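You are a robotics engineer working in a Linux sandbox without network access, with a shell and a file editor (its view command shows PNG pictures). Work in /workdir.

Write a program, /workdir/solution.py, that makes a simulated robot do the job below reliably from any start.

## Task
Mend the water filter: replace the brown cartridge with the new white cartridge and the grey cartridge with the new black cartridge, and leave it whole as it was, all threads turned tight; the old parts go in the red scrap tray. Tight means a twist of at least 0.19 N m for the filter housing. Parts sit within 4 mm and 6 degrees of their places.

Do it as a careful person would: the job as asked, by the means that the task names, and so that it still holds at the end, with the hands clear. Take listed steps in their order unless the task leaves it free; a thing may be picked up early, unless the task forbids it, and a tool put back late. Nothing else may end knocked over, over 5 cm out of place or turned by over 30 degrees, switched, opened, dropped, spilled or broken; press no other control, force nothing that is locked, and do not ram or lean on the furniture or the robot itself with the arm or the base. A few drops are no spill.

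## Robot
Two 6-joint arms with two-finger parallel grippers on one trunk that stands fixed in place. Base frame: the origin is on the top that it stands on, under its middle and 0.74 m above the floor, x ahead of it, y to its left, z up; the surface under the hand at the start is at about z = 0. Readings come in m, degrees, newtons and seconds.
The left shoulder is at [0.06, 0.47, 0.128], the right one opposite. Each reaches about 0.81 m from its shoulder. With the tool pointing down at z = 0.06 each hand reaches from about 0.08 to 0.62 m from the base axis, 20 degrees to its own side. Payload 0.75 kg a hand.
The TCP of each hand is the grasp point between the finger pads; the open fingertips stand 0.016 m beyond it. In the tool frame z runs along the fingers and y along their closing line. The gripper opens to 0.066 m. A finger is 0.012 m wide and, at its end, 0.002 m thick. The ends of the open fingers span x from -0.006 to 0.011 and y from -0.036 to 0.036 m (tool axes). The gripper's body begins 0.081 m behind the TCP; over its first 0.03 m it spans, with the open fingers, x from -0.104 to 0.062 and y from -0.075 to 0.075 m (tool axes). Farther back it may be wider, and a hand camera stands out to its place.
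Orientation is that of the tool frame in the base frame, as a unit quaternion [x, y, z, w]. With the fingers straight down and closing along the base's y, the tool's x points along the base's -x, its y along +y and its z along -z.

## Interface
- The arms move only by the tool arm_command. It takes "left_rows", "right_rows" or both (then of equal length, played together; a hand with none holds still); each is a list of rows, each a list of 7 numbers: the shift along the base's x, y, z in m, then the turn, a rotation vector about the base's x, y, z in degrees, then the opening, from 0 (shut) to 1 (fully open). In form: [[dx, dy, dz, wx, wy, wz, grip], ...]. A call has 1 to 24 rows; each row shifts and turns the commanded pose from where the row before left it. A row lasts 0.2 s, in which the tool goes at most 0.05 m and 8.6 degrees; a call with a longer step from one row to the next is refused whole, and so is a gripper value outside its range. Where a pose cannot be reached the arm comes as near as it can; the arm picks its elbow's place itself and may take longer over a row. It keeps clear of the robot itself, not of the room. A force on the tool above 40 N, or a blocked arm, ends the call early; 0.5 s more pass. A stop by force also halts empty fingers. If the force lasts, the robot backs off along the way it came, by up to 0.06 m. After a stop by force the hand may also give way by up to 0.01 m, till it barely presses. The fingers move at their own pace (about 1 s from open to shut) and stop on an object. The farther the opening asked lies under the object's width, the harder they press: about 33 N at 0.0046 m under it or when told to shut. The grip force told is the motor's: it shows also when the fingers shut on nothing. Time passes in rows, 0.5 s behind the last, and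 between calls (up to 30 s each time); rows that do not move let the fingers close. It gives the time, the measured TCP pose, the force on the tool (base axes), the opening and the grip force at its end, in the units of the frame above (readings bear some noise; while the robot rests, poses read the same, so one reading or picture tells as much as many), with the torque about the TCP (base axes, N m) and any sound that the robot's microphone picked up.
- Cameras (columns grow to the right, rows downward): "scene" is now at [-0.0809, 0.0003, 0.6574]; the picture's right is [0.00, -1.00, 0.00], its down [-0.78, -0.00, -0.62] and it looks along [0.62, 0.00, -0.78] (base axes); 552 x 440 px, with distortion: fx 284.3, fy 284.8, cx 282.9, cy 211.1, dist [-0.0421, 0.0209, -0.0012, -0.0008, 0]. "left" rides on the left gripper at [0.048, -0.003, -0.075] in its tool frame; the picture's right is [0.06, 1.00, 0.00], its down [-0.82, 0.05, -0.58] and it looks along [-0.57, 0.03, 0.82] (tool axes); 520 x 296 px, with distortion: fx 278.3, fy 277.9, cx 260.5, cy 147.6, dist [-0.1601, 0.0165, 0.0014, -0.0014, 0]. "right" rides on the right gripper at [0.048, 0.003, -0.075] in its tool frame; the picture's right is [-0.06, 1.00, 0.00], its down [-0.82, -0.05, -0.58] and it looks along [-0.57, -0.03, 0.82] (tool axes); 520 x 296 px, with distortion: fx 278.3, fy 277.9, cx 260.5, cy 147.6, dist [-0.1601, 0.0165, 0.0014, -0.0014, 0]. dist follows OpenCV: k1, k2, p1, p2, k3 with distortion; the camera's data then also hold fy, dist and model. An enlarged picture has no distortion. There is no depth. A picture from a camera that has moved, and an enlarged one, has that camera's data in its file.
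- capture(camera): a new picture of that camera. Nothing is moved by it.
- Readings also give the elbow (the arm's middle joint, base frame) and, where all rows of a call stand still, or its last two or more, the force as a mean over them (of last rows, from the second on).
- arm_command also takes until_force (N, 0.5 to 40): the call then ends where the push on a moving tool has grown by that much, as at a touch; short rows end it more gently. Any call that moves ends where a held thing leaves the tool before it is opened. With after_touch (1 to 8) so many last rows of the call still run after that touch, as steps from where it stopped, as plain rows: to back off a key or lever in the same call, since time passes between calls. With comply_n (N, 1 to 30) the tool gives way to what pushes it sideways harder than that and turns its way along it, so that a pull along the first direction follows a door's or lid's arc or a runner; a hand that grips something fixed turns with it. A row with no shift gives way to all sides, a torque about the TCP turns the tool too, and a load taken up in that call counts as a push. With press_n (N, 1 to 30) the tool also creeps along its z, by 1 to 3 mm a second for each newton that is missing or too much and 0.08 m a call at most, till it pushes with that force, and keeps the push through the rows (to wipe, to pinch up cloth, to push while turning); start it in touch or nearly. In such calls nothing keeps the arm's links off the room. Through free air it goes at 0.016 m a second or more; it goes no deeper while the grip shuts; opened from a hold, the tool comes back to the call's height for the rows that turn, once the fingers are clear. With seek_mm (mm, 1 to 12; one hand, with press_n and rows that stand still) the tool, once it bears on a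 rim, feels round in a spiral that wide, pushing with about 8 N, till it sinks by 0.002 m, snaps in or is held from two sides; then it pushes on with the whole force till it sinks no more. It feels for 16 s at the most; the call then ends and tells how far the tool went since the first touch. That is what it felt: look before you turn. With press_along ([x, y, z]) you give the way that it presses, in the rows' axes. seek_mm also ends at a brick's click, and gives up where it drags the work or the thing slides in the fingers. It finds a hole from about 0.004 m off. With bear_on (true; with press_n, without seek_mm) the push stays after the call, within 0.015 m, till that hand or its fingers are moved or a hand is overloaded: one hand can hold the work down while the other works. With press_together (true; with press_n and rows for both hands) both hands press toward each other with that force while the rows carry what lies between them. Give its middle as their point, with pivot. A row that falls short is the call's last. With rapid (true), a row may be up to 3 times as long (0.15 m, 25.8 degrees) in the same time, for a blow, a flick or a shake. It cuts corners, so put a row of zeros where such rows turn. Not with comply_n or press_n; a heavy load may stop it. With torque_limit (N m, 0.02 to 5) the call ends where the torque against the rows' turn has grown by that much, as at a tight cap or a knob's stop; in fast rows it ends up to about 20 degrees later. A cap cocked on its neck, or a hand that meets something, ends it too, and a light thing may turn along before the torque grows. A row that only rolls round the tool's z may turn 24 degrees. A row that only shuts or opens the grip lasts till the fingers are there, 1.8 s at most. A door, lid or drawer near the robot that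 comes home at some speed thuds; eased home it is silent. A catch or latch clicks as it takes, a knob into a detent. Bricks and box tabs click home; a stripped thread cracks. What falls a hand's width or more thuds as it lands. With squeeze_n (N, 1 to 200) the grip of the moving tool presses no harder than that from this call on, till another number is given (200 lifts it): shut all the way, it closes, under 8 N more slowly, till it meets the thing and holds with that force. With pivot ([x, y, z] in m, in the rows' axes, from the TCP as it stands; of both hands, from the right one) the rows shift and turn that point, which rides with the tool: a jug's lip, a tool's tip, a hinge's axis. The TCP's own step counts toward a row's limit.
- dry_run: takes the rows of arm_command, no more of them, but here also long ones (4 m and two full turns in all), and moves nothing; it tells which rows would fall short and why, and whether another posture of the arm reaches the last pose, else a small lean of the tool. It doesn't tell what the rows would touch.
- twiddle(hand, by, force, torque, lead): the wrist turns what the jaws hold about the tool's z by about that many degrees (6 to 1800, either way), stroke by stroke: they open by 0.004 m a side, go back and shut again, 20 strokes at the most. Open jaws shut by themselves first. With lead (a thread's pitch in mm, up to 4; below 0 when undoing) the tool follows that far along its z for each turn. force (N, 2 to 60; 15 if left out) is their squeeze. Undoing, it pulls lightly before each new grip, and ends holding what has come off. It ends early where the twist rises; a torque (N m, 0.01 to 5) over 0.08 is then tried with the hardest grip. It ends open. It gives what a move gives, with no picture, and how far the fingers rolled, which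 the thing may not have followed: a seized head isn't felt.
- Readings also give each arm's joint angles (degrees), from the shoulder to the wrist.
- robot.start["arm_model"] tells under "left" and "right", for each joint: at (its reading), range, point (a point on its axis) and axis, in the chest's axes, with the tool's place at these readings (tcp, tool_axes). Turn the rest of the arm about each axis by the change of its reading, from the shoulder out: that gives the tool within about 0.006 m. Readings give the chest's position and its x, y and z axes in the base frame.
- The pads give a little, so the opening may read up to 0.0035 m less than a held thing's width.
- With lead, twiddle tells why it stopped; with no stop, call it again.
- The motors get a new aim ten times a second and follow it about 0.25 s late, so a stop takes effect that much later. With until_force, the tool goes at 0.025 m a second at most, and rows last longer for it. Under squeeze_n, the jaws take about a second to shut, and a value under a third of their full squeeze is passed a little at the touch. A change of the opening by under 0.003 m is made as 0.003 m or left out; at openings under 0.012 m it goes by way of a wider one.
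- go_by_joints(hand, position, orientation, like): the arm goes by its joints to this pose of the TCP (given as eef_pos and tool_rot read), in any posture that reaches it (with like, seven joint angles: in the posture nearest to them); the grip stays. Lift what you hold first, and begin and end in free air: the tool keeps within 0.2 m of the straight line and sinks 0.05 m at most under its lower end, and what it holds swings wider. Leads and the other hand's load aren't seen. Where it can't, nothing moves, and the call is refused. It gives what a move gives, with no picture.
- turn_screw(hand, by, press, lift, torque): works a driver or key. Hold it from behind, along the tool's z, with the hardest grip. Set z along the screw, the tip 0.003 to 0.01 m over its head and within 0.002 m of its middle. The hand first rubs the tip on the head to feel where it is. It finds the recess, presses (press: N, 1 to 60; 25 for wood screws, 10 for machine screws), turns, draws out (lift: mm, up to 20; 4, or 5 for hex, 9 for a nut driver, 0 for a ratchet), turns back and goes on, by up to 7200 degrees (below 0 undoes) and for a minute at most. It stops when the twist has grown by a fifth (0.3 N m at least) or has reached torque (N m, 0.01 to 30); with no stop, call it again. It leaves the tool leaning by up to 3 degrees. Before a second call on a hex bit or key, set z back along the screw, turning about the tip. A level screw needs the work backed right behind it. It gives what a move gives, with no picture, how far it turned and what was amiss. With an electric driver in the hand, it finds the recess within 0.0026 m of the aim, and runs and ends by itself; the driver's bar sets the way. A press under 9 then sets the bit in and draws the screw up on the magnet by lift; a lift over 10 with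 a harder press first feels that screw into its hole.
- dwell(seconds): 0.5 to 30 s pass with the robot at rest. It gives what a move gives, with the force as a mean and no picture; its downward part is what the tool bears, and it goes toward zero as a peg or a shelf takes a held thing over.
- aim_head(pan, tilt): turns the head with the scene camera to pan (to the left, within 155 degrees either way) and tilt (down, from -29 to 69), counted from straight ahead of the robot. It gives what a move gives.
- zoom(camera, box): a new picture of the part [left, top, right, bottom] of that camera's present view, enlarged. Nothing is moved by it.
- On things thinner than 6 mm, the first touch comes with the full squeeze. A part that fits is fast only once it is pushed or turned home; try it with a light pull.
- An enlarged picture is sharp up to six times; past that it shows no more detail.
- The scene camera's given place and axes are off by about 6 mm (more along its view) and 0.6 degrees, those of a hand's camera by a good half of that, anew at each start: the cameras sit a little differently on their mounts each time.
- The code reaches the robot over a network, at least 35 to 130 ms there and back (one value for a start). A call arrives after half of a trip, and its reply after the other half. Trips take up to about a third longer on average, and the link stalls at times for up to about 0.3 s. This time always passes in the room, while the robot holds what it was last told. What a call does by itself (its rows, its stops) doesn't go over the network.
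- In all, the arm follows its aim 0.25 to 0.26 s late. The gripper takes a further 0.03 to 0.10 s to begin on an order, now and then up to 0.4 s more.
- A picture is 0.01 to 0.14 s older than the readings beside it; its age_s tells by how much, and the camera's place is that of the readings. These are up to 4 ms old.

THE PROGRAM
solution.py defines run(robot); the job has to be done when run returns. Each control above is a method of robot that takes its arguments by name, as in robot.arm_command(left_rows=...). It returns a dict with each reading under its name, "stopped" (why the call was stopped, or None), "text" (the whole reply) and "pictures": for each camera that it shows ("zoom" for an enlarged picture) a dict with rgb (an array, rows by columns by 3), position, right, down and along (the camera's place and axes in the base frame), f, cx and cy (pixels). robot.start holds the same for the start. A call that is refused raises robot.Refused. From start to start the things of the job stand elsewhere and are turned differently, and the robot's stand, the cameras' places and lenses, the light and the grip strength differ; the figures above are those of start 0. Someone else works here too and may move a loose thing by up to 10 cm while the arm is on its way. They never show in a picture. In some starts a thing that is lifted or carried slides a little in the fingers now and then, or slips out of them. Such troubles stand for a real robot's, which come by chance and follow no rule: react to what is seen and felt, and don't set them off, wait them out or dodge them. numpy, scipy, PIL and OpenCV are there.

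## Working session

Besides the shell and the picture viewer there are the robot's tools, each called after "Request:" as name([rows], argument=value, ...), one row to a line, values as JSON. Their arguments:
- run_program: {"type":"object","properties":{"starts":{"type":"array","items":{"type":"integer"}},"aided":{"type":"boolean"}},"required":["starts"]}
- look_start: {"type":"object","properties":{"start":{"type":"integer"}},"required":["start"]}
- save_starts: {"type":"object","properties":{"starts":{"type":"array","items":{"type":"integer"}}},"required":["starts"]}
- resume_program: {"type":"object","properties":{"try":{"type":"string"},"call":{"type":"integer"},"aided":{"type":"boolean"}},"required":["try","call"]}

Start 0 reads:
clock: 0.0
left_eef_pos: [0.3063, 0.2852, 0.3285]
left_tool_rot: [0.0, 1.0, 0.003, -0.003]
left_wrist_force: [0.0, 0.5, 0.5]
left_ft_torque: [0.02, 0.01, 0.0]
left_opening: 0.066
left_finger_force: 0.0
left_joint angles: [36.9, -6.5, 0.0, 78.0, 0.0, 109.0, 36.8]
left_elbow: [0.08, 0.455, 0.4332]
right_eef_pos: [0.3004, -0.4702, 0.3262]
right_tool_rot: [-0.002, 1.0, -0.001, -0.003]
right_wrist_force: [0.0, 0.2, 0.5]
right_ft_torque: [0.01, 0.05, 0.02]
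right_opening: 0.066
right_finger_force: 0.0
right_joint angles: [0.1, -19.3, 0.0, 90.8, -0.1, 108.9, -0.2]
right_elbow: [0.017, -0.4701, 0.431]
chest position: [-0.0001, -0.0002, 0.1278]
chest axes: [[1.0, 0.0, 0.0], [0.0, 1.0, 0.0], [0.0, 0.0, 1.0]]
head pan, tilt: [0.2, 51.6]
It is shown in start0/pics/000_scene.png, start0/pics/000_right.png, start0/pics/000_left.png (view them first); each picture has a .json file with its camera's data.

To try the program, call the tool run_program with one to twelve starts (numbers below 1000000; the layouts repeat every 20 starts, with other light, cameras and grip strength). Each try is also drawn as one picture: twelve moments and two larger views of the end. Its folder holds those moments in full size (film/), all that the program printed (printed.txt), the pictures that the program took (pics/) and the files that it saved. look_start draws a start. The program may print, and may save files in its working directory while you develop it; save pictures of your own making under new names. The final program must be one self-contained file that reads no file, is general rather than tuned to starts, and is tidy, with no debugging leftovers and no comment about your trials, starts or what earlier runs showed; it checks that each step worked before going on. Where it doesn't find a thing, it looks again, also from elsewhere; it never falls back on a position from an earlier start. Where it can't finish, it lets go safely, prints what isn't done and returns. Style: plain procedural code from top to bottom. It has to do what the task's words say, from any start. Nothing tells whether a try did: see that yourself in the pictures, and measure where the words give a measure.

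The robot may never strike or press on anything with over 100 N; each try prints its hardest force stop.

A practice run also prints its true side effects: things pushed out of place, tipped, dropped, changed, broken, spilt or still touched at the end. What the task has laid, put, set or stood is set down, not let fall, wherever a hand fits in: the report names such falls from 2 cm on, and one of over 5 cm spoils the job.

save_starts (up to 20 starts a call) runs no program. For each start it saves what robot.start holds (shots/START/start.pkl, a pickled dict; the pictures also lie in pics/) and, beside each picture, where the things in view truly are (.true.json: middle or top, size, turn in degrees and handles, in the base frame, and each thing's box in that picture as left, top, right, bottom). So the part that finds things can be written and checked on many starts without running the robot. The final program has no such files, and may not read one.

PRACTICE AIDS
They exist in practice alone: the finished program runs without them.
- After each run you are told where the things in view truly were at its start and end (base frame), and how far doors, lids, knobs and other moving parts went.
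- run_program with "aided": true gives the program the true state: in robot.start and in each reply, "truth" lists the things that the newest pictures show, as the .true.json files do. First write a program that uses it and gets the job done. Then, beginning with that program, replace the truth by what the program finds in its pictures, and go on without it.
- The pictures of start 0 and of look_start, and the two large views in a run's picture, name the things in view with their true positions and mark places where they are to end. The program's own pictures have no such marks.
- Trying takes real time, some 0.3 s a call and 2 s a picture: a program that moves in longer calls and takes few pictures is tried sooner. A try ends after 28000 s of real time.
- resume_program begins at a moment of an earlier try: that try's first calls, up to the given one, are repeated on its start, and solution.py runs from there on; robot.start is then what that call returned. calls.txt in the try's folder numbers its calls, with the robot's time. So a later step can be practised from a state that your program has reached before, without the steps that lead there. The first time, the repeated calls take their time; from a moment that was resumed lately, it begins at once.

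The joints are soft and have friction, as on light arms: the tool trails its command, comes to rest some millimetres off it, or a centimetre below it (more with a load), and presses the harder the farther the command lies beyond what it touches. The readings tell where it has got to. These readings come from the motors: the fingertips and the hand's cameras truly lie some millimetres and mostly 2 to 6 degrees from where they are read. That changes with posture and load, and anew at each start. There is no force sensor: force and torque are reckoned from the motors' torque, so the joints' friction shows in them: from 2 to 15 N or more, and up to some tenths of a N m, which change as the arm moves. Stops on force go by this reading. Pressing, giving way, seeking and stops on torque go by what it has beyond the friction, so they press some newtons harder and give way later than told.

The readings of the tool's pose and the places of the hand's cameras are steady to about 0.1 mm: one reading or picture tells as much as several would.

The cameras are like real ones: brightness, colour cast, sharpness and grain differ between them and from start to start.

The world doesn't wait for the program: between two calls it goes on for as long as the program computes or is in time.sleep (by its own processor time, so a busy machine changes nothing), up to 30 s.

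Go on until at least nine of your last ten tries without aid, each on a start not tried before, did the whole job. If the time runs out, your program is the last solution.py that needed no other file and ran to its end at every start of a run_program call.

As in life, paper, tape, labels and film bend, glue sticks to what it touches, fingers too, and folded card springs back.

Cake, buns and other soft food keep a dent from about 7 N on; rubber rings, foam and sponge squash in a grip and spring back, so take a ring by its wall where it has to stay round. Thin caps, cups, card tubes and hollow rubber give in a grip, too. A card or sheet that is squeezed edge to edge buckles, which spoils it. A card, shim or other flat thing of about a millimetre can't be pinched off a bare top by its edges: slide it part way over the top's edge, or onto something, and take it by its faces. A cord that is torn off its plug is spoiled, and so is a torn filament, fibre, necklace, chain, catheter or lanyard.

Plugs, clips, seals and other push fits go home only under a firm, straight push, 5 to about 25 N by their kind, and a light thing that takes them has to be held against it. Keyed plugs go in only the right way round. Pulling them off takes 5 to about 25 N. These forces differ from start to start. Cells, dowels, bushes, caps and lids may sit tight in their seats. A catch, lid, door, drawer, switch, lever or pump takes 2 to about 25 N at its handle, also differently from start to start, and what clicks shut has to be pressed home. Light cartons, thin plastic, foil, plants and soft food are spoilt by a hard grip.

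```bash
cd /workdir; ls -laR . | head -50; cat start0/pics/*.json; nproc; free -g; python3 -V
```

```text
.:
total 16
drwxr-xr-x  4 agent agent 4096 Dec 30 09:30 .
drwxr-xr-x 22 root  root  4096 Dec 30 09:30 ..
drwxr-xr-x  2 agent agent 4096 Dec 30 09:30 pics
drwxr-xr-x  3 agent agent 4096 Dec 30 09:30 start0

./pics:
total 8
drwxr-xr-x 2 agent agent 4096 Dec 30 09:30 .
drwxr-xr-x 4 agent agent 4096 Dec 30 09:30 ..

./start0:
total 12
drwxr-xr-x 3 agent agent 4096 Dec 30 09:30 .
drwxr-xr-x 4 agent agent 4096 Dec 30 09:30 ..
drwxr-xr-x 2 agent agent 4096 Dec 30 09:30 pics

./start0/pics:
total 732
drwxr-xr-x 2 agent agent   4096 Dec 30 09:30 .
drwxr-xr-x 3 agent agent   4096 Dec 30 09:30 ..
-rw-r--r-- 1 agent agent    277 Jan  1  1970 000_left.json
-rw-r--r-- 1 agent agent 216611 Jan  1  1970 000_left.png
-rw-r--r-- 1 agent agent    278 Jan  1  1970 000_right.json
-rw-r--r-- 1 agent agent 204398 Jan  1  1970 000_right.png
-rw-r--r-- 1 agent agent    275 Jan  1  1970 000_scene.json
-rw-r--r-- 1 agent agent 307129 Jan  1  1970 000_scene.png
{"position": [0.2598, 0.2816, 0.4029], "right": [-0.0592, 0.9982, 0.0054], "down": [0.8199, 0.0455, 0.5707], "along": [0.5694, 0.0382, -0.8211], "f": 278.3, "cx": 260.5, "cy": 147.6, "fy": 277.9, "dist": [-0.1601, 0.0165, 0.0014, -0.0014, 0], "model": "radial", "age_s": 0.021}{"position": [0.2539, -0.4671, 0.401], "right": [0.057, 0.9984, -0.0033], "down": [0.8202, -0.0449, 0.5704], "along": [0.5694, -0.0352, -0.8214], "f": 278.3, "cx": 260.5, "cy": 147.6, "fy": 277.9, "dist": [-0.1601, 0.0165, 0.0014, -0.0014, 0], "model": "radial", "age_s": 0.045}{"position": [-0.0809, 0.0003, 0.6574], "right": [0.0039, -1.0, 0.0], "down": [-0.7837, -0.003, -0.6211], "along": [0.6211, 0.0024, -0.7837], "f": 284.3, "cx": 282.9, "cy": 211.1, "fy": 284.8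, "dist": [-0.0421, 0.0209, -0.0012, -0.0008, 0], "model": "radial", "age_s": 0.023}2
               total        used        free      shared  buff/cache   available
Mem:               3           0           3           0           0           3
Swap:              0           0           0
Python 3.13.15
```

View /workdir/start0/pics/000_scene.png

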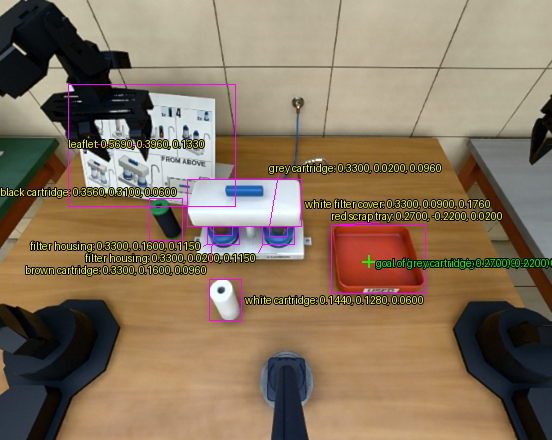

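View /workdir/start0/pics/000_right.png

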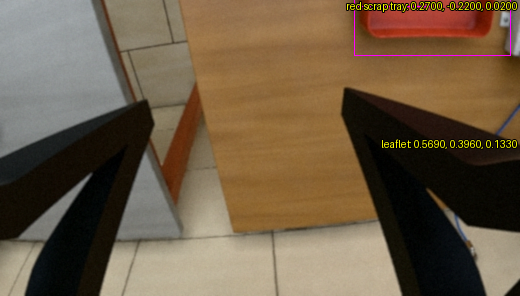

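View /workdir/start0/pics/000_left.png

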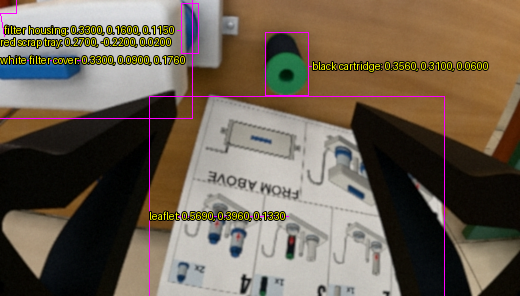

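Request:
save_starts(starts=[0,1,2,3,4,5,6,7,8,9,10,11,12,13,14,15,16,17,18,19])

```text
shots/0: start.pkl, pics/000_scene.true.json, pics/000_right.true.json, pics/000_left.true.json
shots/1: start.pkl, pics/000_scene.true.json, pics/000_right.true.json, pics/000_left.true.json
shots/2: start.pkl, pics/000_scene.true.json, pics/000_right.true.json, pics/000_left.true.json
shots/3: start.pkl, pics/000_scene.true.json, pics/000_right.true.json, pics/000_left.true.json
shots/4: start.pkl, pics/000_scene.true.json, pics/000_right.true.json, pics/000_left.true.json
shots/5: start.pkl, pics/000_scene.true.json, pics/000_right.true.json, pics/000_left.true.json
shots/6: start.pkl, pics/000_scene.true.json, pics/000_right.true.json, pics/000_left.true.json
shots/7: start.pkl, pics/000_scene.true.json, pics/000_right.true.json, pics/000_left.true.json
shots/8: start.pkl, pics/000_scene.true.json, pics/000_right.true.json, pics/000_left.true.json
shots/9: start.pkl, pics/000_scene.true.json, pics/000_right.true.json, pics/000_left.true.json
shots/10: start.pkl, pics/000_scene.true.json, pics/000_right.true.json, pics/000_left.true.json
shots/11: start.pkl, pics/000_scene.true.json, pics/000_right.true.json, pics/000_left.true.json
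shots/12: start.pkl, pics/000_scene.true.json, pics/000_right.true.json, pics/000_left.true.json
shots/13: start.pkl, pics/000_scene.true.json, pics/000_right.true.json, pics/000_left.true.json
shots/14: start.pkl, pics/000_scene.true.json, pics/000_right.true.json, pics/000_left.true.json
shots/15: start.pkl, pics/000_scene.true.json, pics/000_right.true.json, pics/000_left.true.json
shots/16: start.pkl, pics/000_scene.true.json, pics/000_right.true.json, pics/000_left.true.json
shots/17: start.pkl, pics/000_scene.true.json, pics/000_right.true.json, pics/000_left.true.json
shots/18: start.pkl, pics/000_scene.true.json, pics/000_right.true.json, pics/000_left.true.json
shots/19: start.pkl, pics/000_scene.true.json, pics/000_right.true.json, pics/000_left.true.json
```

Request:
look_start(start=1)

```text
clock: 0.0
left_eef_pos: [0.3008, 0.4703, 0.3256]
left_tool_rot: [0.001, 1.0, 0.0, -0.004]
left_wrist_force: [0.2, 0.1, 0.2]
left_ft_torque: [0.01, -0.02, 0.0]
left_opening: 0.066
left_finger_force: 0.1
left_joint angles: [-0.1, -19.2, 0.0, 90.8, 0.0, 108.9, -0.2]
left_elbow: [0.018, 0.4701, 0.431]
right_eef_pos: [0.2741, -0.2253, 0.3282]
right_tool_rot: [-0.001, 1.0, -0.004, -0.003]
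right_wrist_force: [-0.5, 0.4, -1.1]
right_ft_torque: [0.1, -0.05, -0.03]
right_opening: 0.066
right_finger_force: 0.0
right_joint angles: [48.9, -3.1, 0.0, 74.2, 0.0, 109.5, 48.7]
right_elbow: [0.089, -0.437, 0.431]
chest position: [-0.0, -0.0001, 0.1281]
chest axes: [[1.0, -0.0002, 0.0], [0.0002, 1.0, 0.0], [0.0, 0.0, 1.0]]
head pan, tilt: [-15.4, 55.2]
pictures: runs/002_start1/pics/000_scene.png, runs/002_start1/pics/000_right.png, runs/002_start1/pics/000_left.png
```

```bash
cd /workdir; cat shots/0/pics/000_scene.true.json; echo; ls shots/0/pics; python3 -c "
import pickle
d=pickle.load(open('shots/0/start.pkl','rb'))
for k,v in d.items():
    if k=='pictures':
        for c,p in v.items(): print(c,{a:(b.shape if a=='rgb' else b) for a,b in p.items()})
    else: print(k,repr(v))
"; pip list 2>/dev/null
```

```text
{"time_s": 0.0, "things": [{"name": "white cartridge", "centre": [0.144, 0.128, 0.06], "size": [0.046, 0.044, 0.12], "yaw": 6.0, "tilt": 0, "foot_top_z": [0.0, 0.12], "box": [209, 279, 241, 320]}, {"name": "black cartridge", "centre": [0.356, 0.31, 0.06], "size": [0.046, 0.044, 0.12], "yaw": 30.0, "tilt": 0, "foot_top_z": [0.0, 0.12], "box": [149, 198, 182, 240]}, {"name": "filter housing", "centre": [0.33, 0.16, 0.115], "size": [0.079, 0.079, 0.134], "yaw": -90.0, "tilt": 0, "foot_top_z": [0.048, 0.182], "box": [207, 226, 239, 244]}, {"name": "filter housing", "centre": [0.33, 0.02, 0.115], "size": [0.079, 0.079, 0.134], "yaw": -90.0, "tilt": 0, "foot_top_z": [0.048, 0.182], "box": [262, 226, 294, 244]}, {"name": "white filter cover", "centre": [0.33, 0.09, 0.176], "size": [0.238, 0.098, 0.072], "yaw": -90.0, "tilt": 0, "foot_top_z": [0.14, 0.212], "box": [187, 179, 301, 226]}, {"name": "brown cartridge", "centre": [0.33, 0.16, 0.096], "size": [0.046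, 0.044, 0.12], "yaw": -90.0, "tilt": 0, "foot_top_z": [0.036, 0.156], "box": [213, 226, 232, 235]}, {"name": "grey cartridge", "centre": [0.33, 0.02, 0.096], "size": [0.046, 0.044, 0.12], "yaw": -90.0, "tilt": 0, "foot_top_z": [0.036, 0.156], "box": [269, 226, 287, 236]}, {"name": "red scrap tray", "top": [0.27, -0.22, 0.004], "size": [0.194, 0.164], "yaw": -90.0}, {"name": "leaflet", "centre": [0.569, 0.396, 0.133], "size": [0.42, 0.193, 0.265], "yaw": -100.0, "tilt": 0, "foot_top_z": [0.0, 0.265], "box": [68, 84, 235, 206]}, {"name": "red scrap tray", "centre": [0.27, -0.22, 0.02], "size": [0.2, 0.17, 0.04], "yaw": -90.0, "tilt": 0, "foot_top_z": [0.0, 0.04], "box": [331, 225, 425, 293]}]}
000_left.json
000_left.png
000_left.true.json
000_right.json
000_right.png
000_right.true.json
000_scene.json
000_scene.png
000_scene.true.json
stopped None
text 'clock: 0.0\nleft_eef_pos: [0.3063, 0.2852, 0.3285]\nleft_tool_rot: [0.0, 1.0, 0.003, -0.003]\nleft_wrist_force: [0.0, 0.5, 0.5]\nleft_ft_torque: [0.02, 0.01, 0.0]\nleft_opening: 0.066\nleft_finger_force: 0.0\nleft_joint angles: [36.9, -6.5, 0.0, 78.0, 0.0, 109.0, 36.8]\nleft_elbow: [0.08, 0.455, 0.4332]\nright_eef_pos: [0.3004, -0.4702, 0.3262]\nright_tool_rot: [-0.002, 1.0, -0.001, -0.003]\nright_wrist_force: [0.0, 0.2, 0.5]\nright_ft_torque: [0.01, 0.05, 0.02]\nright_opening: 0.066\nright_finger_force: 0.0\nright_joint angles: [0.1, -19.3, 0.0, 90.8, -0.1, 108.9, -0.2]\nright_elbow: [0.017, -0.4701, 0.431]\nchest position: [-0.0001, -0.0002, 0.1278]\nchest axes: [[1.0, 0.0, 0.0], [0.0, 1.0, 0.0], [0.0, 0.0, 1.0]]\nhead pan, tilt: [0.2, 51.6]'
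clock 0.0
left_eef_pos [0.3063, 0.2852, 0.3285]
left_tool_rot [0.0, 1.0, 0.003, -0.003]
left_wrist_force [0.0, 0.5, 0.5]
left_ft_torque [0.02, 0.01, 0.0]
left_opening 0.066
left_finger_force 0.0
left_joint angles [36.9, -6.5, 0.0, 78.0, 0.0, 109.0, 36.8]
left_elbow [0.08, 0.455, 0.4332]
right_eef_pos [0.3004, -0.4702, 0.3262]
right_tool_rot [-0.002, 1.0, -0.001, -0.003]
right_wrist_force [0.0, 0.2, 0.5]
right_ft_torque [0.01, 0.05, 0.02]
right_opening 0.066
right_finger_force 0.0
right_joint angles [0.1, -19.3, 0.0, 90.8, -0.1, 108.9, -0.2]
right_elbow [0.017, -0.4701, 0.431]
chest position [-0.0001, -0.0002, 0.1278]
chest axes [[1.0, 0.0, 0.0], [0.0, 1.0, 0.0], [0.0, 0.0, 1.0]]
head pan, tilt [0.2, 51.6]
scene {'position': array([-8.090e-02,  3.000e-04,  6.574e-01]), 'right': array([ 0.0039, -1.    ,  0.    ]), 'down': array([-0.7837, -0.003 , -0.6211]), 'along': array([ 0.6211,  0.0024, -0.7837]), 'f': 284.3, 'cx': 282.9, 'cy': 211.1, 'fy': 284.8, 'dist': array([-0.0421,  0.0209, -0.0012, -0.0008,  0.    ]), 'model': 'radial', 'age_s': 0.023, 'rgb': (440, 552, 3)}
right {'position': array([ 0.2539, -0.4671,  0.401 ]), 'right': array([ 0.057 ,  0.9984, -0.0033]), 'down': array([ 0.8202, -0.0449,  0.5704]), 'along': array([ 0.5694, -0.0352, -0.8214]), 'f': 278.3, 'cx': 260.5, 'cy': 147.6, 'fy': 277.9, 'dist': array([-0.1601,  0.0165,  0.0014, -0.0014,  0.    ]), 'model': 'radial', 'age_s': 0.045, 'rgb': (296, 520, 3)}
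left {'position': array([0.2598, 0.2816, 0.4029]), 'right': array([-0.0592,  0.9982,  0.0054]), 'down': array([0.8199, 0.0455, 0.5707]), 'along': array([ 0.5694,  0.0382, -0.8211]), 'f': 278.3, 'cx': 260.5, 'cy': 147.6, 'fy': 277.9, 'dist': array([-0.1601,  0.0165,  0.0014, -0.0014,  0.    ]), 'model': 'radial', 'age_s': 0.021, 'rgb': (296, 520, 3)}
arm_model {'left': {'at': [36.86, -6.49, 0.0, 77.99, -0.01, 109.04, 36.77], 'range': [[-175.0, 175.0], [-104.0, 70.0], [0.0, 0.0], [2.0, 178.0], [-175.0, 175.0], [-105.0, 126.0], [-175.0, 175.0]], 'point': [[0.06, 0.47, -0.048], [0.06, 0.47, 0.0], [0.06, 0.47, 0.0], [0.0802, 0.4548, 0.3048], [0.232, 0.3411, 0.3683], [0.3078, 0.2842, 0.4], [0.3071, 0.2848, 0.2953]], 'axis': [[0.0, 0.0, -1.0], [0.5999, 0.8001, 0.0], [0.0, 0.0, 0.0], [0.5999, 0.8001, 0.0], [-0.7587, 0.5689, -0.3173], [0.5998, 0.8001, 0.0002], [0.0073, -0.0058, 1.0]], 'slides': [False, False, False, False, False, False, False], 'tcp': [0.3064, 0.2853, 0.2003], 'tool_axes': [[-1.0, 0.0007, 0.0065], [0.0008, 1.0, 0.0058], [-0.0065, 0.0058, -1.0]]}, 'right': {'at': [0.07, -19.28, 0.0, 90.8, -0.12, 108.92, -0.19], 'range': [[-175.0, 175.0], [-104.0, 70.0], [0.0, 0.0], [2.0, 178.0], [-175.0, 175.0], [-105.0, 126.0], [-175.0, 175.0]], 'point': [[0.06, -0.47, -0.048], [0.06, -0.47, 0.0], [0.06, -0.47, 0.0], [0.0172, -0.47, 0.3029], [0.2069, -0.4698, 0.3663], [0.3017, -0.4697, 0.398], [0.3009, -0.4699, 0.2932]], 'axis': [[0.0, 0.0, 1.0], [-0.0011, 1.0, 0.0], [0.0, 0.0, 0.0], [-0.0011, 1.0, 0.0], [0.9484, 0.0011, 0.317], [-0.0005, 1.0, -0.002], [-0.0076, -0.002, -1.0]], 'slides': [False, False, False, False, False, False, False], 'tcp': [0.3003, -0.4701, 0.1982], 'tool_axes': [[-1.0, -0.003, 0.0069], [-0.003, 1.0, -0.002], [-0.0068, -0.002, -1.0]]}}
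```

View /workdir/runs/002_start1/pics/000_scene.png

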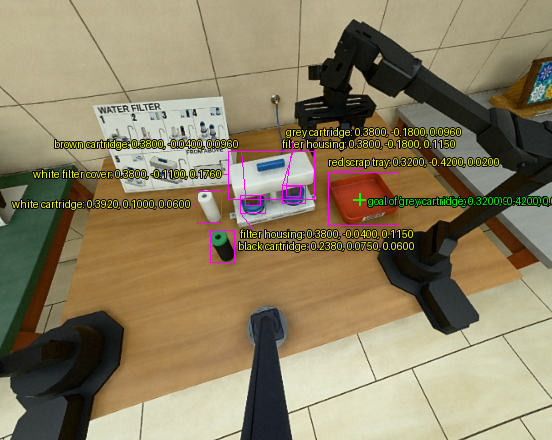

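```bash
cd /workdir; cat > lay.py <<'E'
import json,pickle,numpy as np
from PIL import Image
for s in range(20):
    th={}
    for c in ['scene','left','right']:
        for t in json.load(open(f'shots/{s}/pics/000_{c}.true.json'))['things']:
            th[(t['name'],tuple(t.get('centre',t.get('top'))))]=t
    d=pickle.load(open(f'shots/{s}/start.pkl','rb'))
    print('==',s,d['left_eef_pos'],d['right_eef_pos'],d['head pan, tilt'],d['chest position'], d['pictures']['scene']['position'], d['pictures']['scene']['rgb'].shape, d['pictures']['scene']['f'])
    for k,t in th.items():
        if 'centre' in t: print('   ',t['name'],t['centre'],t['size'],t['yaw'])
ims=[Image.fromarray(pickle.load(open(f'shots/{s}/start.pkl','rb'))['pictures']['scene']['rgb']) for s in range(20)]
for k in range(0,20,6):
    M=Image.new('RGB',(552*3,440*2))
    for i,im in enumerate(ims[k:k+6]): M.paste(im,((i%3)*552,(i//3)*440))
    M.save(f'pics/m{k}.png')
E
python3 lay.py
```

```text
== 0 [0.3063, 0.2852, 0.3285] [0.3004, -0.4702, 0.3262] [0.2, 51.6] [-0.0001, -0.0002, 0.1278] [-8.090e-02  3.000e-04  6.574e-01] (440, 552, 3) 284.3
    white cartridge [0.144, 0.128, 0.06] [0.046, 0.044, 0.12] 6.0
    black cartridge [0.356, 0.31, 0.06] [0.046, 0.044, 0.12] 30.0
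    filter housing [0.33, 0.16, 0.115] [0.079, 0.079, 0.134] -90.0
    filter housing [0.33, 0.02, 0.115] [0.079, 0.079, 0.134] -90.0
    white filter cover [0.33, 0.09, 0.176] [0.238, 0.098, 0.072] -90.0
    brown cartridge [0.33, 0.16, 0.096] [0.046, 0.044, 0.12] -90.0
    grey cartridge [0.33, 0.02, 0.096] [0.046, 0.044, 0.12] -90.0
    leaflet [0.569, 0.396, 0.133] [0.42, 0.193, 0.265] -100.0
    red scrap tray [0.27, -0.22, 0.02] [0.2, 0.17, 0.04] -90.0
== 1 [0.3008, 0.4703, 0.3256] [0.2741, -0.2253, 0.3282] [-15.4, 55.2] [-0.0, -0.0001, 0.1281] [-0.0875 -0.0199  0.6525] (440, 552, 3) 227.2
    white cartridge [0.392, 0.1, 0.06] [0.046, 0.044, 0.12] 75.0
    black cartridge [0.238, 0.075, 0.06] [0.046, 0.044, 0.12] 151.0
    filter housing [0.38, -0.04, 0.115] [0.079, 0.079, 0.134] -90.0
    filter housing [0.38, -0.18, 0.115] [0.079, 0.079, 0.134] -90.0
    white filter cover [0.38, -0.11, 0.176] [0.238, 0.098, 0.072] -90.0
    brown cartridge [0.38, -0.04, 0.096] [0.046, 0.044, 0.12] -90.0
    grey cartridge [0.38, -0.18, 0.096] [0.046, 0.044, 0.12] -90.0
    red scrap tray [0.32, -0.42, 0.02] [0.2, 0.17, 0.04] -90.0
== 2 [0.3006, 0.4698, 0.3258] [0.299, -0.2923, 0.3288] [-17.5, 56.5] [-0.0, -0.0, 0.1281] [-0.0897 -0.0222  0.6509] (440, 552, 3) 302.5
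    white cartridge [0.114, 0.023, 0.06] [0.046, 0.044, 0.12] 35.0
    black cartridge [0.216, -0.071, 0.06] [0.046, 0.044, 0.12] 1.0
    filter housing [0.33, -0.04, 0.115] [0.079, 0.079, 0.134] -90.0
    filter housing [0.33, -0.18, 0.115] [0.079, 0.079, 0.134] -90.0
    white filter cover [0.33, -0.11, 0.176] [0.238, 0.098, 0.072] -90.0
    brown cartridge [0.33, -0.04, 0.096] [0.046, 0.044, 0.12] -90.0
    grey cartridge [0.33, -0.18, 0.096] [0.046, 0.044, 0.12] -90.0
    red scrap tray [0.27, -0.42, 0.02] [0.2, 0.17, 0.04] -90.0
    leaflet [0.539, 0.241, 0.133] [0.42, 0.193, 0.265] -89.0
== 3 [0.3068, 0.1771, 0.3279] [0.3001, -0.4696, 0.3264] [-6.1, 53.8] [-0.0002, 0.0001, 0.1281] [-0.0836 -0.0082  0.6544] (440, 552, 3) 235.8
    white cartridge [0.266, 0.282, 0.06] [0.046, 0.044, 0.12] 170.0
    black cartridge [0.388, 0.268, 0.06] [0.046, 0.044, 0.12] 130.0
    filter housing [0.33, 0.11, 0.115] [0.079, 0.079, 0.134] -90.0
    filter housing [0.33, -0.03, 0.115] [0.079, 0.079, 0.134] -90.0
    white filter cover [0.33, 0.04, 0.176] [0.238, 0.098, 0.072] -90.0
    brown cartridge [0.33, 0.11, 0.096] [0.046, 0.044, 0.12] -90.0
    grey cartridge [0.33, -0.03, 0.096] [0.046, 0.044, 0.12] -90.0
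    red scrap tray [0.27, -0.27, 0.02] [0.2, 0.17, 0.04] -90.0
    leaflet [0.607, 0.309, 0.133] [0.42, 0.193, 0.265] -77.0
== 4 [0.3005, 0.4699, 0.3257] [0.3161, -0.2745, 0.3285] [-11.0, 57.8] [-0.0, -0.0, 0.1278] [-0.0891 -0.0137  0.6492] (440, 552, 3) 232.6
    white cartridge [0.22, -0.055, 0.06] [0.046, 0.044, 0.12] 158.0
    black cartridge [0.23, 0.124, 0.06] [0.046, 0.044, 0.12] 170.0
    filter housing [0.33, -0.04, 0.115] [0.079, 0.079, 0.134] -90.0
    filter housing [0.33, -0.18, 0.115] [0.079, 0.079, 0.134] -90.0
    white filter cover [0.33, -0.11, 0.176] [0.238, 0.098, 0.072] -90.0
    brown cartridge [0.33, -0.04, 0.096] [0.046, 0.044, 0.12] -90.0
    grey cartridge [0.33, -0.18, 0.096] [0.046, 0.044, 0.12] -90.0
    red scrap tray [0.27, -0.42, 0.02] [0.2, 0.17, 0.04] -90.0
== 5 [0.2677, 0.1139, 0.3279] [0.2558, -0.1368, 0.3275] [1.1, 47.8] [0.0, 0.0001, 0.1279] [-0.0772  0.0016  0.6627] (440, 552, 3) 238.8
    white cartridge [0.422, 0.033, 0.06] [0.046, 0.044, 0.12] -120.0
    black cartridge [0.281, 0.277, 0.06] [0.046, 0.044, 0.12] -124.0
    filter housing [0.33, 0.06, 0.115] [0.079, 0.079, 0.134] -90.0
    filter housing [0.33, -0.08, 0.115] [0.079, 0.079, 0.134] -90.0
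    white filter cover [0.33, -0.01, 0.176] [0.238, 0.098, 0.072] -90.0
    brown cartridge [0.33, 0.06, 0.096] [0.046, 0.044, 0.12] -90.0
    grey cartridge [0.33, -0.08, 0.096] [0.046, 0.044, 0.12] -90.0
    red scrap tray [0.27, -0.32, 0.02] [0.2, 0.17, 0.04] -90.0
== 6 [0.2568, 0.1355, 0.3275] [0.3003, -0.47, 0.3268] [2.8, 60.6] [-0.0, -0.0001, 0.1279] [-0.0912  0.0033  0.6458] (440, 552, 3) 239.2
    white cartridge [0.195, 0.315, 0.06] [0.046, 0.044, 0.12] 78.0
    black cartridge [0.075, 0.184, 0.06] [0.046, 0.044, 0.12] 107.0
    filter housing [0.33, 0.11, 0.115] [0.079, 0.079, 0.134] -90.0
    filter housing [0.33, -0.03, 0.115] [0.079, 0.079, 0.134] -90.0
    white filter cover [0.33, 0.04, 0.176] [0.238, 0.098, 0.072] -90.0
    brown cartridge [0.33, 0.11, 0.096] [0.046, 0.044, 0.12] -90.0
    grey cartridge [0.33, -0.03, 0.096] [0.046, 0.044, 0.12] -90.0
    red scrap tray [0.27, -0.27, 0.02] [0.2, 0.17, 0.04] -90.0
    leaflet [0.542, 0.298, 0.133] [0.42, 0.193, 0.265] -95.0
== 7 [0.3074, 0.1769, 0.3279] [0.2771, -0.0854, 0.3269] [-2.8, 59.6] [-0.0001, 0.0001, 0.1279] [-0.09   -0.0035  0.647 ] (440, 552, 3) 260.2
    white cartridge [0.104, 0.087, 0.06] [0.046, 0.044, 0.12] 147.0
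    black cartridge [0.252, 0.039, 0.06] [0.046, 0.044, 0.12] -102.0
    filter housing [0.33, 0.16, 0.115] [0.079, 0.079, 0.134] -90.0
    filter housing [0.33, 0.02, 0.115] [0.079, 0.079, 0.134] -90.0
    white filter cover [0.33, 0.09, 0.176] [0.238, 0.098, 0.072] -90.0
    brown cartridge [0.33, 0.16, 0.096] [0.046, 0.044, 0.12] -90.0
    grey cartridge [0.33, 0.02, 0.096] [0.046, 0.044, 0.12] -90.0
    red scrap tray [0.27, -0.22, 0.02] [0.2, 0.17, 0.04] -90.0
    leaflet [0.59, 0.353, 0.133] [0.42, 0.193, 0.265] -86.0
== 8 [0.3003, 0.4703, 0.3259] [0.2707, -0.1045, 0.3269] [1.3, 54.1] [-0.0, -0.0001, 0.1279] [-0.0835  0.0017  0.654 ] (440, 552, 3) 223.9
    white cartridge [0.271, 0.007, 0.06] [0.046, 0.044, 0.12] 177.0
    black cartridge [0.339, 0.21, 0.06] [0.046, 0.044, 0.12] 14.0
    filter housing [0.38, 0.06, 0.115] [0.079, 0.079, 0.134] -90.0
    filter housing [0.38, -0.08, 0.115] [0.079, 0.079, 0.134] -90.0
    white filter cover [0.38, -0.01, 0.176] [0.238, 0.098, 0.072] -90.0
    brown cartridge [0.38, 0.06, 0.096] [0.046, 0.044, 0.12] -90.0
    grey cartridge [0.38, -0.08, 0.096] [0.046, 0.044, 0.12] -90.0
    red scrap tray [0.32, -0.32, 0.02] [0.2, 0.17, 0.04] -90.0
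== 9 [0.2683, 0.1113, 0.3275] [0.2686, -0.1093, 0.3278] [-7.6, 52.8] [0.0, 0.0, 0.128] [-0.0829 -0.0102  0.6557] (440, 552, 3) 298.4
    white cartridge [0.268, 0.078, 0.06] [0.046, 0.044, 0.12] -145.0
    black cartridge [0.311, 0.225, 0.06] [0.046, 0.044, 0.12] -136.0
    filter housing [0.38, 0.06, 0.115] [0.079, 0.079, 0.134] -90.0
    filter housing [0.38, -0.08, 0.115] [0.079, 0.079, 0.134] -90.0
    white filter cover [0.38, -0.01, 0.176] [0.238, 0.098, 0.072] -90.0
    brown cartridge [0.38, 0.06, 0.096] [0.046, 0.044, 0.12] -90.0
    grey cartridge [0.38, -0.08, 0.096] [0.046, 0.044, 0.12] -90.0
    red scrap tray [0.32, -0.32, 0.02] [0.2, 0.17, 0.04] -90.0
== 10 [0.3062, 0.2861, 0.3281] [0.3006, -0.47, 0.3261] [3.4, 60.1] [0.0001, 0.0, 0.128] [-0.0907  0.0041  0.6463] (440, 552, 3) 246.2
    white cartridge [0.089, 0.288, 0.06] [0.046, 0.044, 0.12] 92.0
    black cartridge [0.346, 0.395, 0.06] [0.046, 0.044, 0.12] -114.0
    filter housing [0.33, 0.16, 0.115] [0.079, 0.079, 0.134] -90.0
    filter housing [0.33, 0.02, 0.115] [0.079, 0.079, 0.134] -90.0
    white filter cover [0.33, 0.09, 0.176] [0.238, 0.098, 0.072] -90.0
    brown cartridge [0.33, 0.16, 0.096] [0.046, 0.044, 0.12] -90.0
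    grey cartridge [0.33, 0.02, 0.096] [0.046, 0.044, 0.12] -90.0
    red scrap tray [0.27, -0.22, 0.02] [0.2, 0.17, 0.04] -90.0
    leaflet [0.613, 0.448, 0.133] [0.42, 0.193, 0.265] -87.0
== 11 [0.258, 0.1338, 0.3278] [0.2745, -0.0943, 0.3262] [-5.8, 65.1] [-0.0001, -0.0, 0.1278] [-0.0973 -0.0064  0.6406] (440, 552, 3) 222.9
    white cartridge [0.278, 0.286, 0.06] [0.046, 0.044, 0.12] -167.0
    black cartridge [0.181, 0.05, 0.06] [0.046, 0.044, 0.12] 163.0
    filter housing [0.33, 0.11, 0.115] [0.079, 0.079, 0.134] -90.0
    filter housing [0.33, -0.03, 0.115] [0.079, 0.079, 0.134] -90.0
    white filter cover [0.33, 0.04, 0.176] [0.238, 0.098, 0.072] -90.0
    brown cartridge [0.33, 0.11, 0.096] [0.046, 0.044, 0.12] -90.0
    grey cartridge [0.33, -0.03, 0.096] [0.046, 0.044, 0.12] -90.0
    red scrap tray [0.27, -0.27, 0.02] [0.2, 0.17, 0.04] -90.0
== 12 [0.3008, 0.1883, 0.328] [0.2779, -0.0849, 0.3272] [-5.9, 51.0] [0.0001, -0.0002, 0.128] [-0.0807 -0.0082  0.6582] (440, 552, 3) 223.4
    white cartridge [0.387, 0.315, 0.06] [0.046, 0.044, 0.12] -67.0
    black cartridge [0.203, 0.133, 0.06] [0.046, 0.044, 0.12] 126.0
    filter housing [0.38, 0.11, 0.115] [0.079, 0.079, 0.134] -90.0
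    filter housing [0.38, -0.03, 0.115] [0.079, 0.079, 0.134] -90.0
    white filter cover [0.38, 0.04, 0.176] [0.238, 0.098, 0.072] -90.0
    brown cartridge [0.38, 0.11, 0.096] [0.046, 0.044, 0.12] -90.0
    grey cartridge [0.38, -0.03, 0.096] [0.046, 0.044, 0.12] -90.0
    red scrap tray [0.32, -0.27, 0.02] [0.2, 0.17, 0.04] -90.0
    leaflet [0.596, 0.281, 0.133] [0.42, 0.193, 0.265] -100.0
== 13 [0.3007, 0.4696, 0.3271] [0.3097, -0.282, 0.3289] [-6.4, 54.6] [0.0002, -0.0001, 0.1278] [-0.0846 -0.0085  0.6534] (440, 552, 3) 219.0
    white cartridge [0.405, 0.195, 0.06] [0.046, 0.044, 0.12] -79.0
    black cartridge [0.48, 0.046, 0.06] [0.046, 0.044, 0.12] 14.0
    filter housing [0.33, -0.04, 0.115] [0.079, 0.079, 0.134] -90.0
    filter housing [0.33, -0.18, 0.115] [0.079, 0.079, 0.134] -90.0
    white filter cover [0.33, -0.11, 0.176] [0.238, 0.098, 0.072] -90.0
    brown cartridge [0.33, -0.04, 0.096] [0.046, 0.044, 0.12] -90.0
    grey cartridge [0.33, -0.18, 0.096] [0.046, 0.044, 0.12] -90.0
    red scrap tray [0.27, -0.42, 0.02] [0.2, 0.17, 0.04] -90.0
== 14 [0.2753, 0.0921, 0.3267] [0.2708, -0.1045, 0.3268] [-11.9, 59.3] [0.0, 0.0001, 0.1282] [-0.0911 -0.0145  0.6473] (440, 552, 3) 272.4
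    white cartridge [0.118, 0.106, 0.06] [0.046, 0.044, 0.12] 173.0
    black cartridge [0.232, 0.189, 0.06] [0.046, 0.044, 0.12] -108.0
    filter housing [0.33, 0.06, 0.115] [0.079, 0.079, 0.134] -90.0
    filter housing [0.33, -0.08, 0.115] [0.079, 0.079, 0.134] -90.0
    white filter cover [0.33, -0.01, 0.176] [0.238, 0.098, 0.072] -90.0
    brown cartridge [0.33, 0.06, 0.096] [0.046, 0.044, 0.12] -90.0
    grey cartridge [0.33, -0.08, 0.096] [0.046, 0.044, 0.12] -90.0
    red scrap tray [0.27, -0.32, 0.02] [0.2, 0.17, 0.04] -90.0
== 15 [0.3101, 0.1725, 0.3281] [0.2639, -0.1204, 0.3271] [-0.7, 54.6] [-0.0, -0.0001, 0.1281] [-0.0841 -0.0009  0.6534] (440, 552, 3) 248.3
    white cartridge [0.178, 0.096, 0.06] [0.046, 0.044, 0.12] -138.0
    black cartridge [0.287, 0.343, 0.06] [0.046, 0.044, 0.12] -1.0
    filter housing [0.38, 0.06, 0.115] [0.079, 0.079, 0.134] -90.0
    filter housing [0.38, -0.08, 0.115] [0.079, 0.079, 0.134] -90.0
    white filter cover [0.38, -0.01, 0.176] [0.238, 0.098, 0.072] -90.0
    brown cartridge [0.38, 0.06, 0.096] [0.046, 0.044, 0.12] -90.0
    grey cartridge [0.38, -0.08, 0.096] [0.046, 0.044, 0.12] -90.0
    red scrap tray [0.32, -0.32, 0.02] [0.2, 0.17, 0.04] -90.0
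    leaflet [0.642, 0.248, 0.133] [0.42, 0.193, 0.265] -103.0
== 16 [0.2966, 0.1944, 0.328] [0.2759, -0.0909, 0.3269] [5.6, 49.5] [-0.0, -0.0, 0.1281] [-0.0791  0.0079  0.6604] (440, 552, 3) 238.0
    white cartridge [0.317, 0.326, 0.06] [0.046, 0.044, 0.12] -136.0
    black cartridge [0.431, 0.203, 0.06] [0.046, 0.044, 0.12] -24.0
    filter housing [0.33, 0.11, 0.115] [0.079, 0.079, 0.134] -90.0
    filter housing [0.33, -0.03, 0.115] [0.079, 0.079, 0.134] -90.0
    white filter cover [0.33, 0.04, 0.176] [0.238, 0.098, 0.072] -90.0
    brown cartridge [0.33, 0.11, 0.096] [0.046, 0.044, 0.12] -90.0
    grey cartridge [0.33, -0.03, 0.096] [0.046, 0.044, 0.12] -90.0
    red scrap tray [0.27, -0.27, 0.02] [0.2, 0.17, 0.04] -90.0
== 17 [0.3005, 0.4703, 0.3288] [0.2705, -0.2294, 0.3284] [-20.7, 60.4] [0.0, 0.0, 0.1279] [-0.0953 -0.0244  0.6461] (440, 552, 3) 249.5
    white cartridge [0.128, 0.043, 0.06] [0.046, 0.044, 0.12] 37.0
    black cartridge [0.423, 0.144, 0.06] [0.046, 0.044, 0.12] 30.0
    filter housing [0.38, -0.04, 0.115] [0.079, 0.079, 0.134] -90.0
    filter housing [0.38, -0.18, 0.115] [0.079, 0.079, 0.134] -90.0
    white filter cover [0.38, -0.11, 0.176] [0.238, 0.098, 0.072] -90.0
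    brown cartridge [0.38, -0.04, 0.096] [0.046, 0.044, 0.12] -90.0
    grey cartridge [0.38, -0.18, 0.096] [0.046, 0.044, 0.12] -90.0
    red scrap tray [0.32, -0.42, 0.02] [0.2, 0.17, 0.04] -90.0
== 18 [0.2799, 0.0772, 0.3262] [0.2677, -0.2319, 0.3288] [-30.9, 50.8] [-0.0001, 0.0, 0.128] [-0.0915 -0.0411  0.6585] (440, 552, 3) 219.0
    white cartridge [0.168, 0.107, 0.06] [0.046, 0.044, 0.12] 0.0
    black cartridge [0.222, -0.009, 0.06] [0.046, 0.044, 0.12] 119.0
    filter housing [0.38, 0.01, 0.115] [0.079, 0.079, 0.134] -90.0
    filter housing [0.38, -0.13, 0.115] [0.079, 0.079, 0.134] -90.0
    white filter cover [0.38, -0.06, 0.176] [0.238, 0.098, 0.072] -90.0
    brown cartridge [0.38, 0.01, 0.096] [0.046, 0.044, 0.12] -90.0
    grey cartridge [0.38, -0.13, 0.096] [0.046, 0.044, 0.12] -90.0
    red scrap tray [0.32, -0.37, 0.02] [0.2, 0.17, 0.04] -90.0
    leaflet [0.604, 0.232, 0.133] [0.42, 0.193, 0.265] -86.0
== 19 [0.2761, 0.0897, 0.3271] [0.2704, -0.1065, 0.3274] [-7.2, 58.4] [0.0001, -0.0001, 0.1279] [-0.089  -0.009   0.6485] (440, 552, 3) 275.9
    white cartridge [0.142, 0.119, 0.06] [0.046, 0.044, 0.12] -34.0
    black cartridge [0.314, 0.225, 0.06] [0.046, 0.044, 0.12] 103.0
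    filter housing [0.33, 0.06, 0.115] [0.079, 0.079, 0.134] -90.0
    filter housing [0.33, -0.08, 0.115] [0.079, 0.079, 0.134] -90.0
    white filter cover [0.33, -0.01, 0.176] [0.238, 0.098, 0.072] -90.0
    brown cartridge [0.33, 0.06, 0.096] [0.046, 0.044, 0.12] -90.0
    grey cartridge [0.33, -0.08, 0.096] [0.046, 0.044, 0.12] -90.0
    red scrap tray [0.27, -0.32, 0.02] [0.2, 0.17, 0.04] -90.0
    leaflet [0.568, 0.214, 0.133] [0.42, 0.193, 0.265] -77.0
```

```bash
cd /workdir; cat > solution.py <<'E'
import numpy as np
from PIL import Image
def run(robot):
    r=robot.zoom(camera='scene',box=[85,85,240,200]); print(r['text']); print({k:v for k,v in r['pictures']['zoom'].items() if k!='rgb'}, r['pictures']['zoom']['rgb'].shape)
    for b in ([90,90,165,150],[155,90,230,150],[90,140,165,200],[155,140,230,200],[215,135,335,235],[320,160,410,235],[185,180,265,270]):
        r=robot.zoom(camera='scene',box=b); print(r['clock'] if 'clock' in r else None, r['pictures']['zoom']['rgb'].shape)
E
```

```text
(no output)
```

Request:
run_program(starts=[1])

```text
start 1: the program ran to its end; ended at 0 s after 8 calls; force stops 0; side effects: none; picture: runs/003_start1/film.png
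truly, at the start (base frame, m): white cartridge middle [0.392, 0.1, 0.06], turned 75.0 degrees; black cartridge middle [0.238, 0.075, 0.06], turned 151.0 degrees; filter housing middle [0.38, -0.04, 0.115], turned -90.0 degrees; filter housing middle [0.38, -0.18, 0.115], turned -90.0 degrees; white filter cover middle [0.38, -0.11, 0.176], turned -90.0 degrees; brown cartridge middle [0.38, -0.04, 0.096], turned -90.0 degrees; grey cartridge middle [0.38, -0.18, 0.096], turned -90.0 degrees; red scrap tray top [0.32, -0.42, 0.004], turned -90.0 degrees; red scrap tray middle [0.32, -0.42, 0.02], turned -90.0 degrees
truly, at the end (base frame, m): white cartridge middle [0.392, 0.1, 0.06], turned 75.0 degrees; black cartridge middle [0.238, 0.075, 0.06], turned 151.0 degrees; filter housing middle [0.38, -0.04, 0.115], turned -90.0 degrees; filter housing middle [0.38, -0.18, 0.115], turned -90.0 degrees; white filter cover middle [0.38, -0.11, 0.176], turned -90.0 degrees; brown cartridge middle [0.38, -0.04, 0.096], turned -90.0 degrees; grey cartridge middle [0.38, -0.18, 0.096], turned -90.0 degrees; red scrap tray top [0.32, -0.42, 0.004], turned -90.0 degrees; red scrap tray middle [0.32, -0.42, 0.02], turned -90.0 degrees
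3.48 times; it has an f, cx and cy of its own
{'position': array([-0.0875, -0.0199,  0.6525]), 'right': array([-0.265 , -0.9643,  0.    ]), 'down': array([-0.7922,  0.2177, -0.5701]), 'along': array([ 0.5497, -0.1511, -0.8216]), 'f': 791.0, 'cx': 701.5, 'cy': 463.3, 'age_s': 0.086} (443, 552, 3)
None (443, 552, 3)
None (443, 552, 3)
None (443, 552, 3)
None (443, 552, 3)
None (443, 552, 3)
None (443, 552, 3)
None (443, 552, 3)
```

```bash
cd /workdir; ls runs/003_start1 runs/003_start1/pics; cat runs/003_start1/calls.txt; cat > mont.py <<'E'
import sys
from PIL import Image, ImageDraw
# usage: mont.py out cols files...
out=sys.argv[1]; cols=int(sys.argv[2]); fs=sys.argv[3:]
ims=[Image.open(f).convert('RGB') for f in fs]
w=max(i.width for i in ims); h=max(i.height for i in ims)
rows=(len(ims)+cols-1)//cols
M=Image.new('RGB',(w*cols,h*rows))
d=ImageDraw.Draw(M)
for k,im in enumerate(ims):
    M.paste(im,((k%cols)*w,(k//cols)*h)); d.text(((k%cols)*w+2,(k//cols)*h+2),fs[k].split('/')[-1],fill=(255,255,0))
M.save(out)
E
python3 mont.py pics/z.png 3 runs/003_start1/pics/00[1-8]*.png
```

```text
runs/003_start1:
calls.txt
film
film.png
pics
printed.txt
solution.py

runs/003_start1/pics:
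000_left.json
000_left.png
000_right.json
000_right.png
000_scene.json
000_scene.png
001_zoom.json
001_zoom.png
002_zoom.json
002_zoom.png
003_zoom.json
003_zoom.png
004_zoom.json
004_zoom.png
005_zoom.json
005_zoom.png
006_zoom.json
006_zoom.png
007_zoom.json
007_zoom.png
008_zoom.json
008_zoom.png
1 0.0 s zoom
2 0.1 s zoom
3 0.2 s zoom
4 0.2 s zoom
5 0.3 s zoom
6 0.3 s zoom
7 0.4 s zoom
8 0.5 s zoom
```

View /workdir/pics/z.png

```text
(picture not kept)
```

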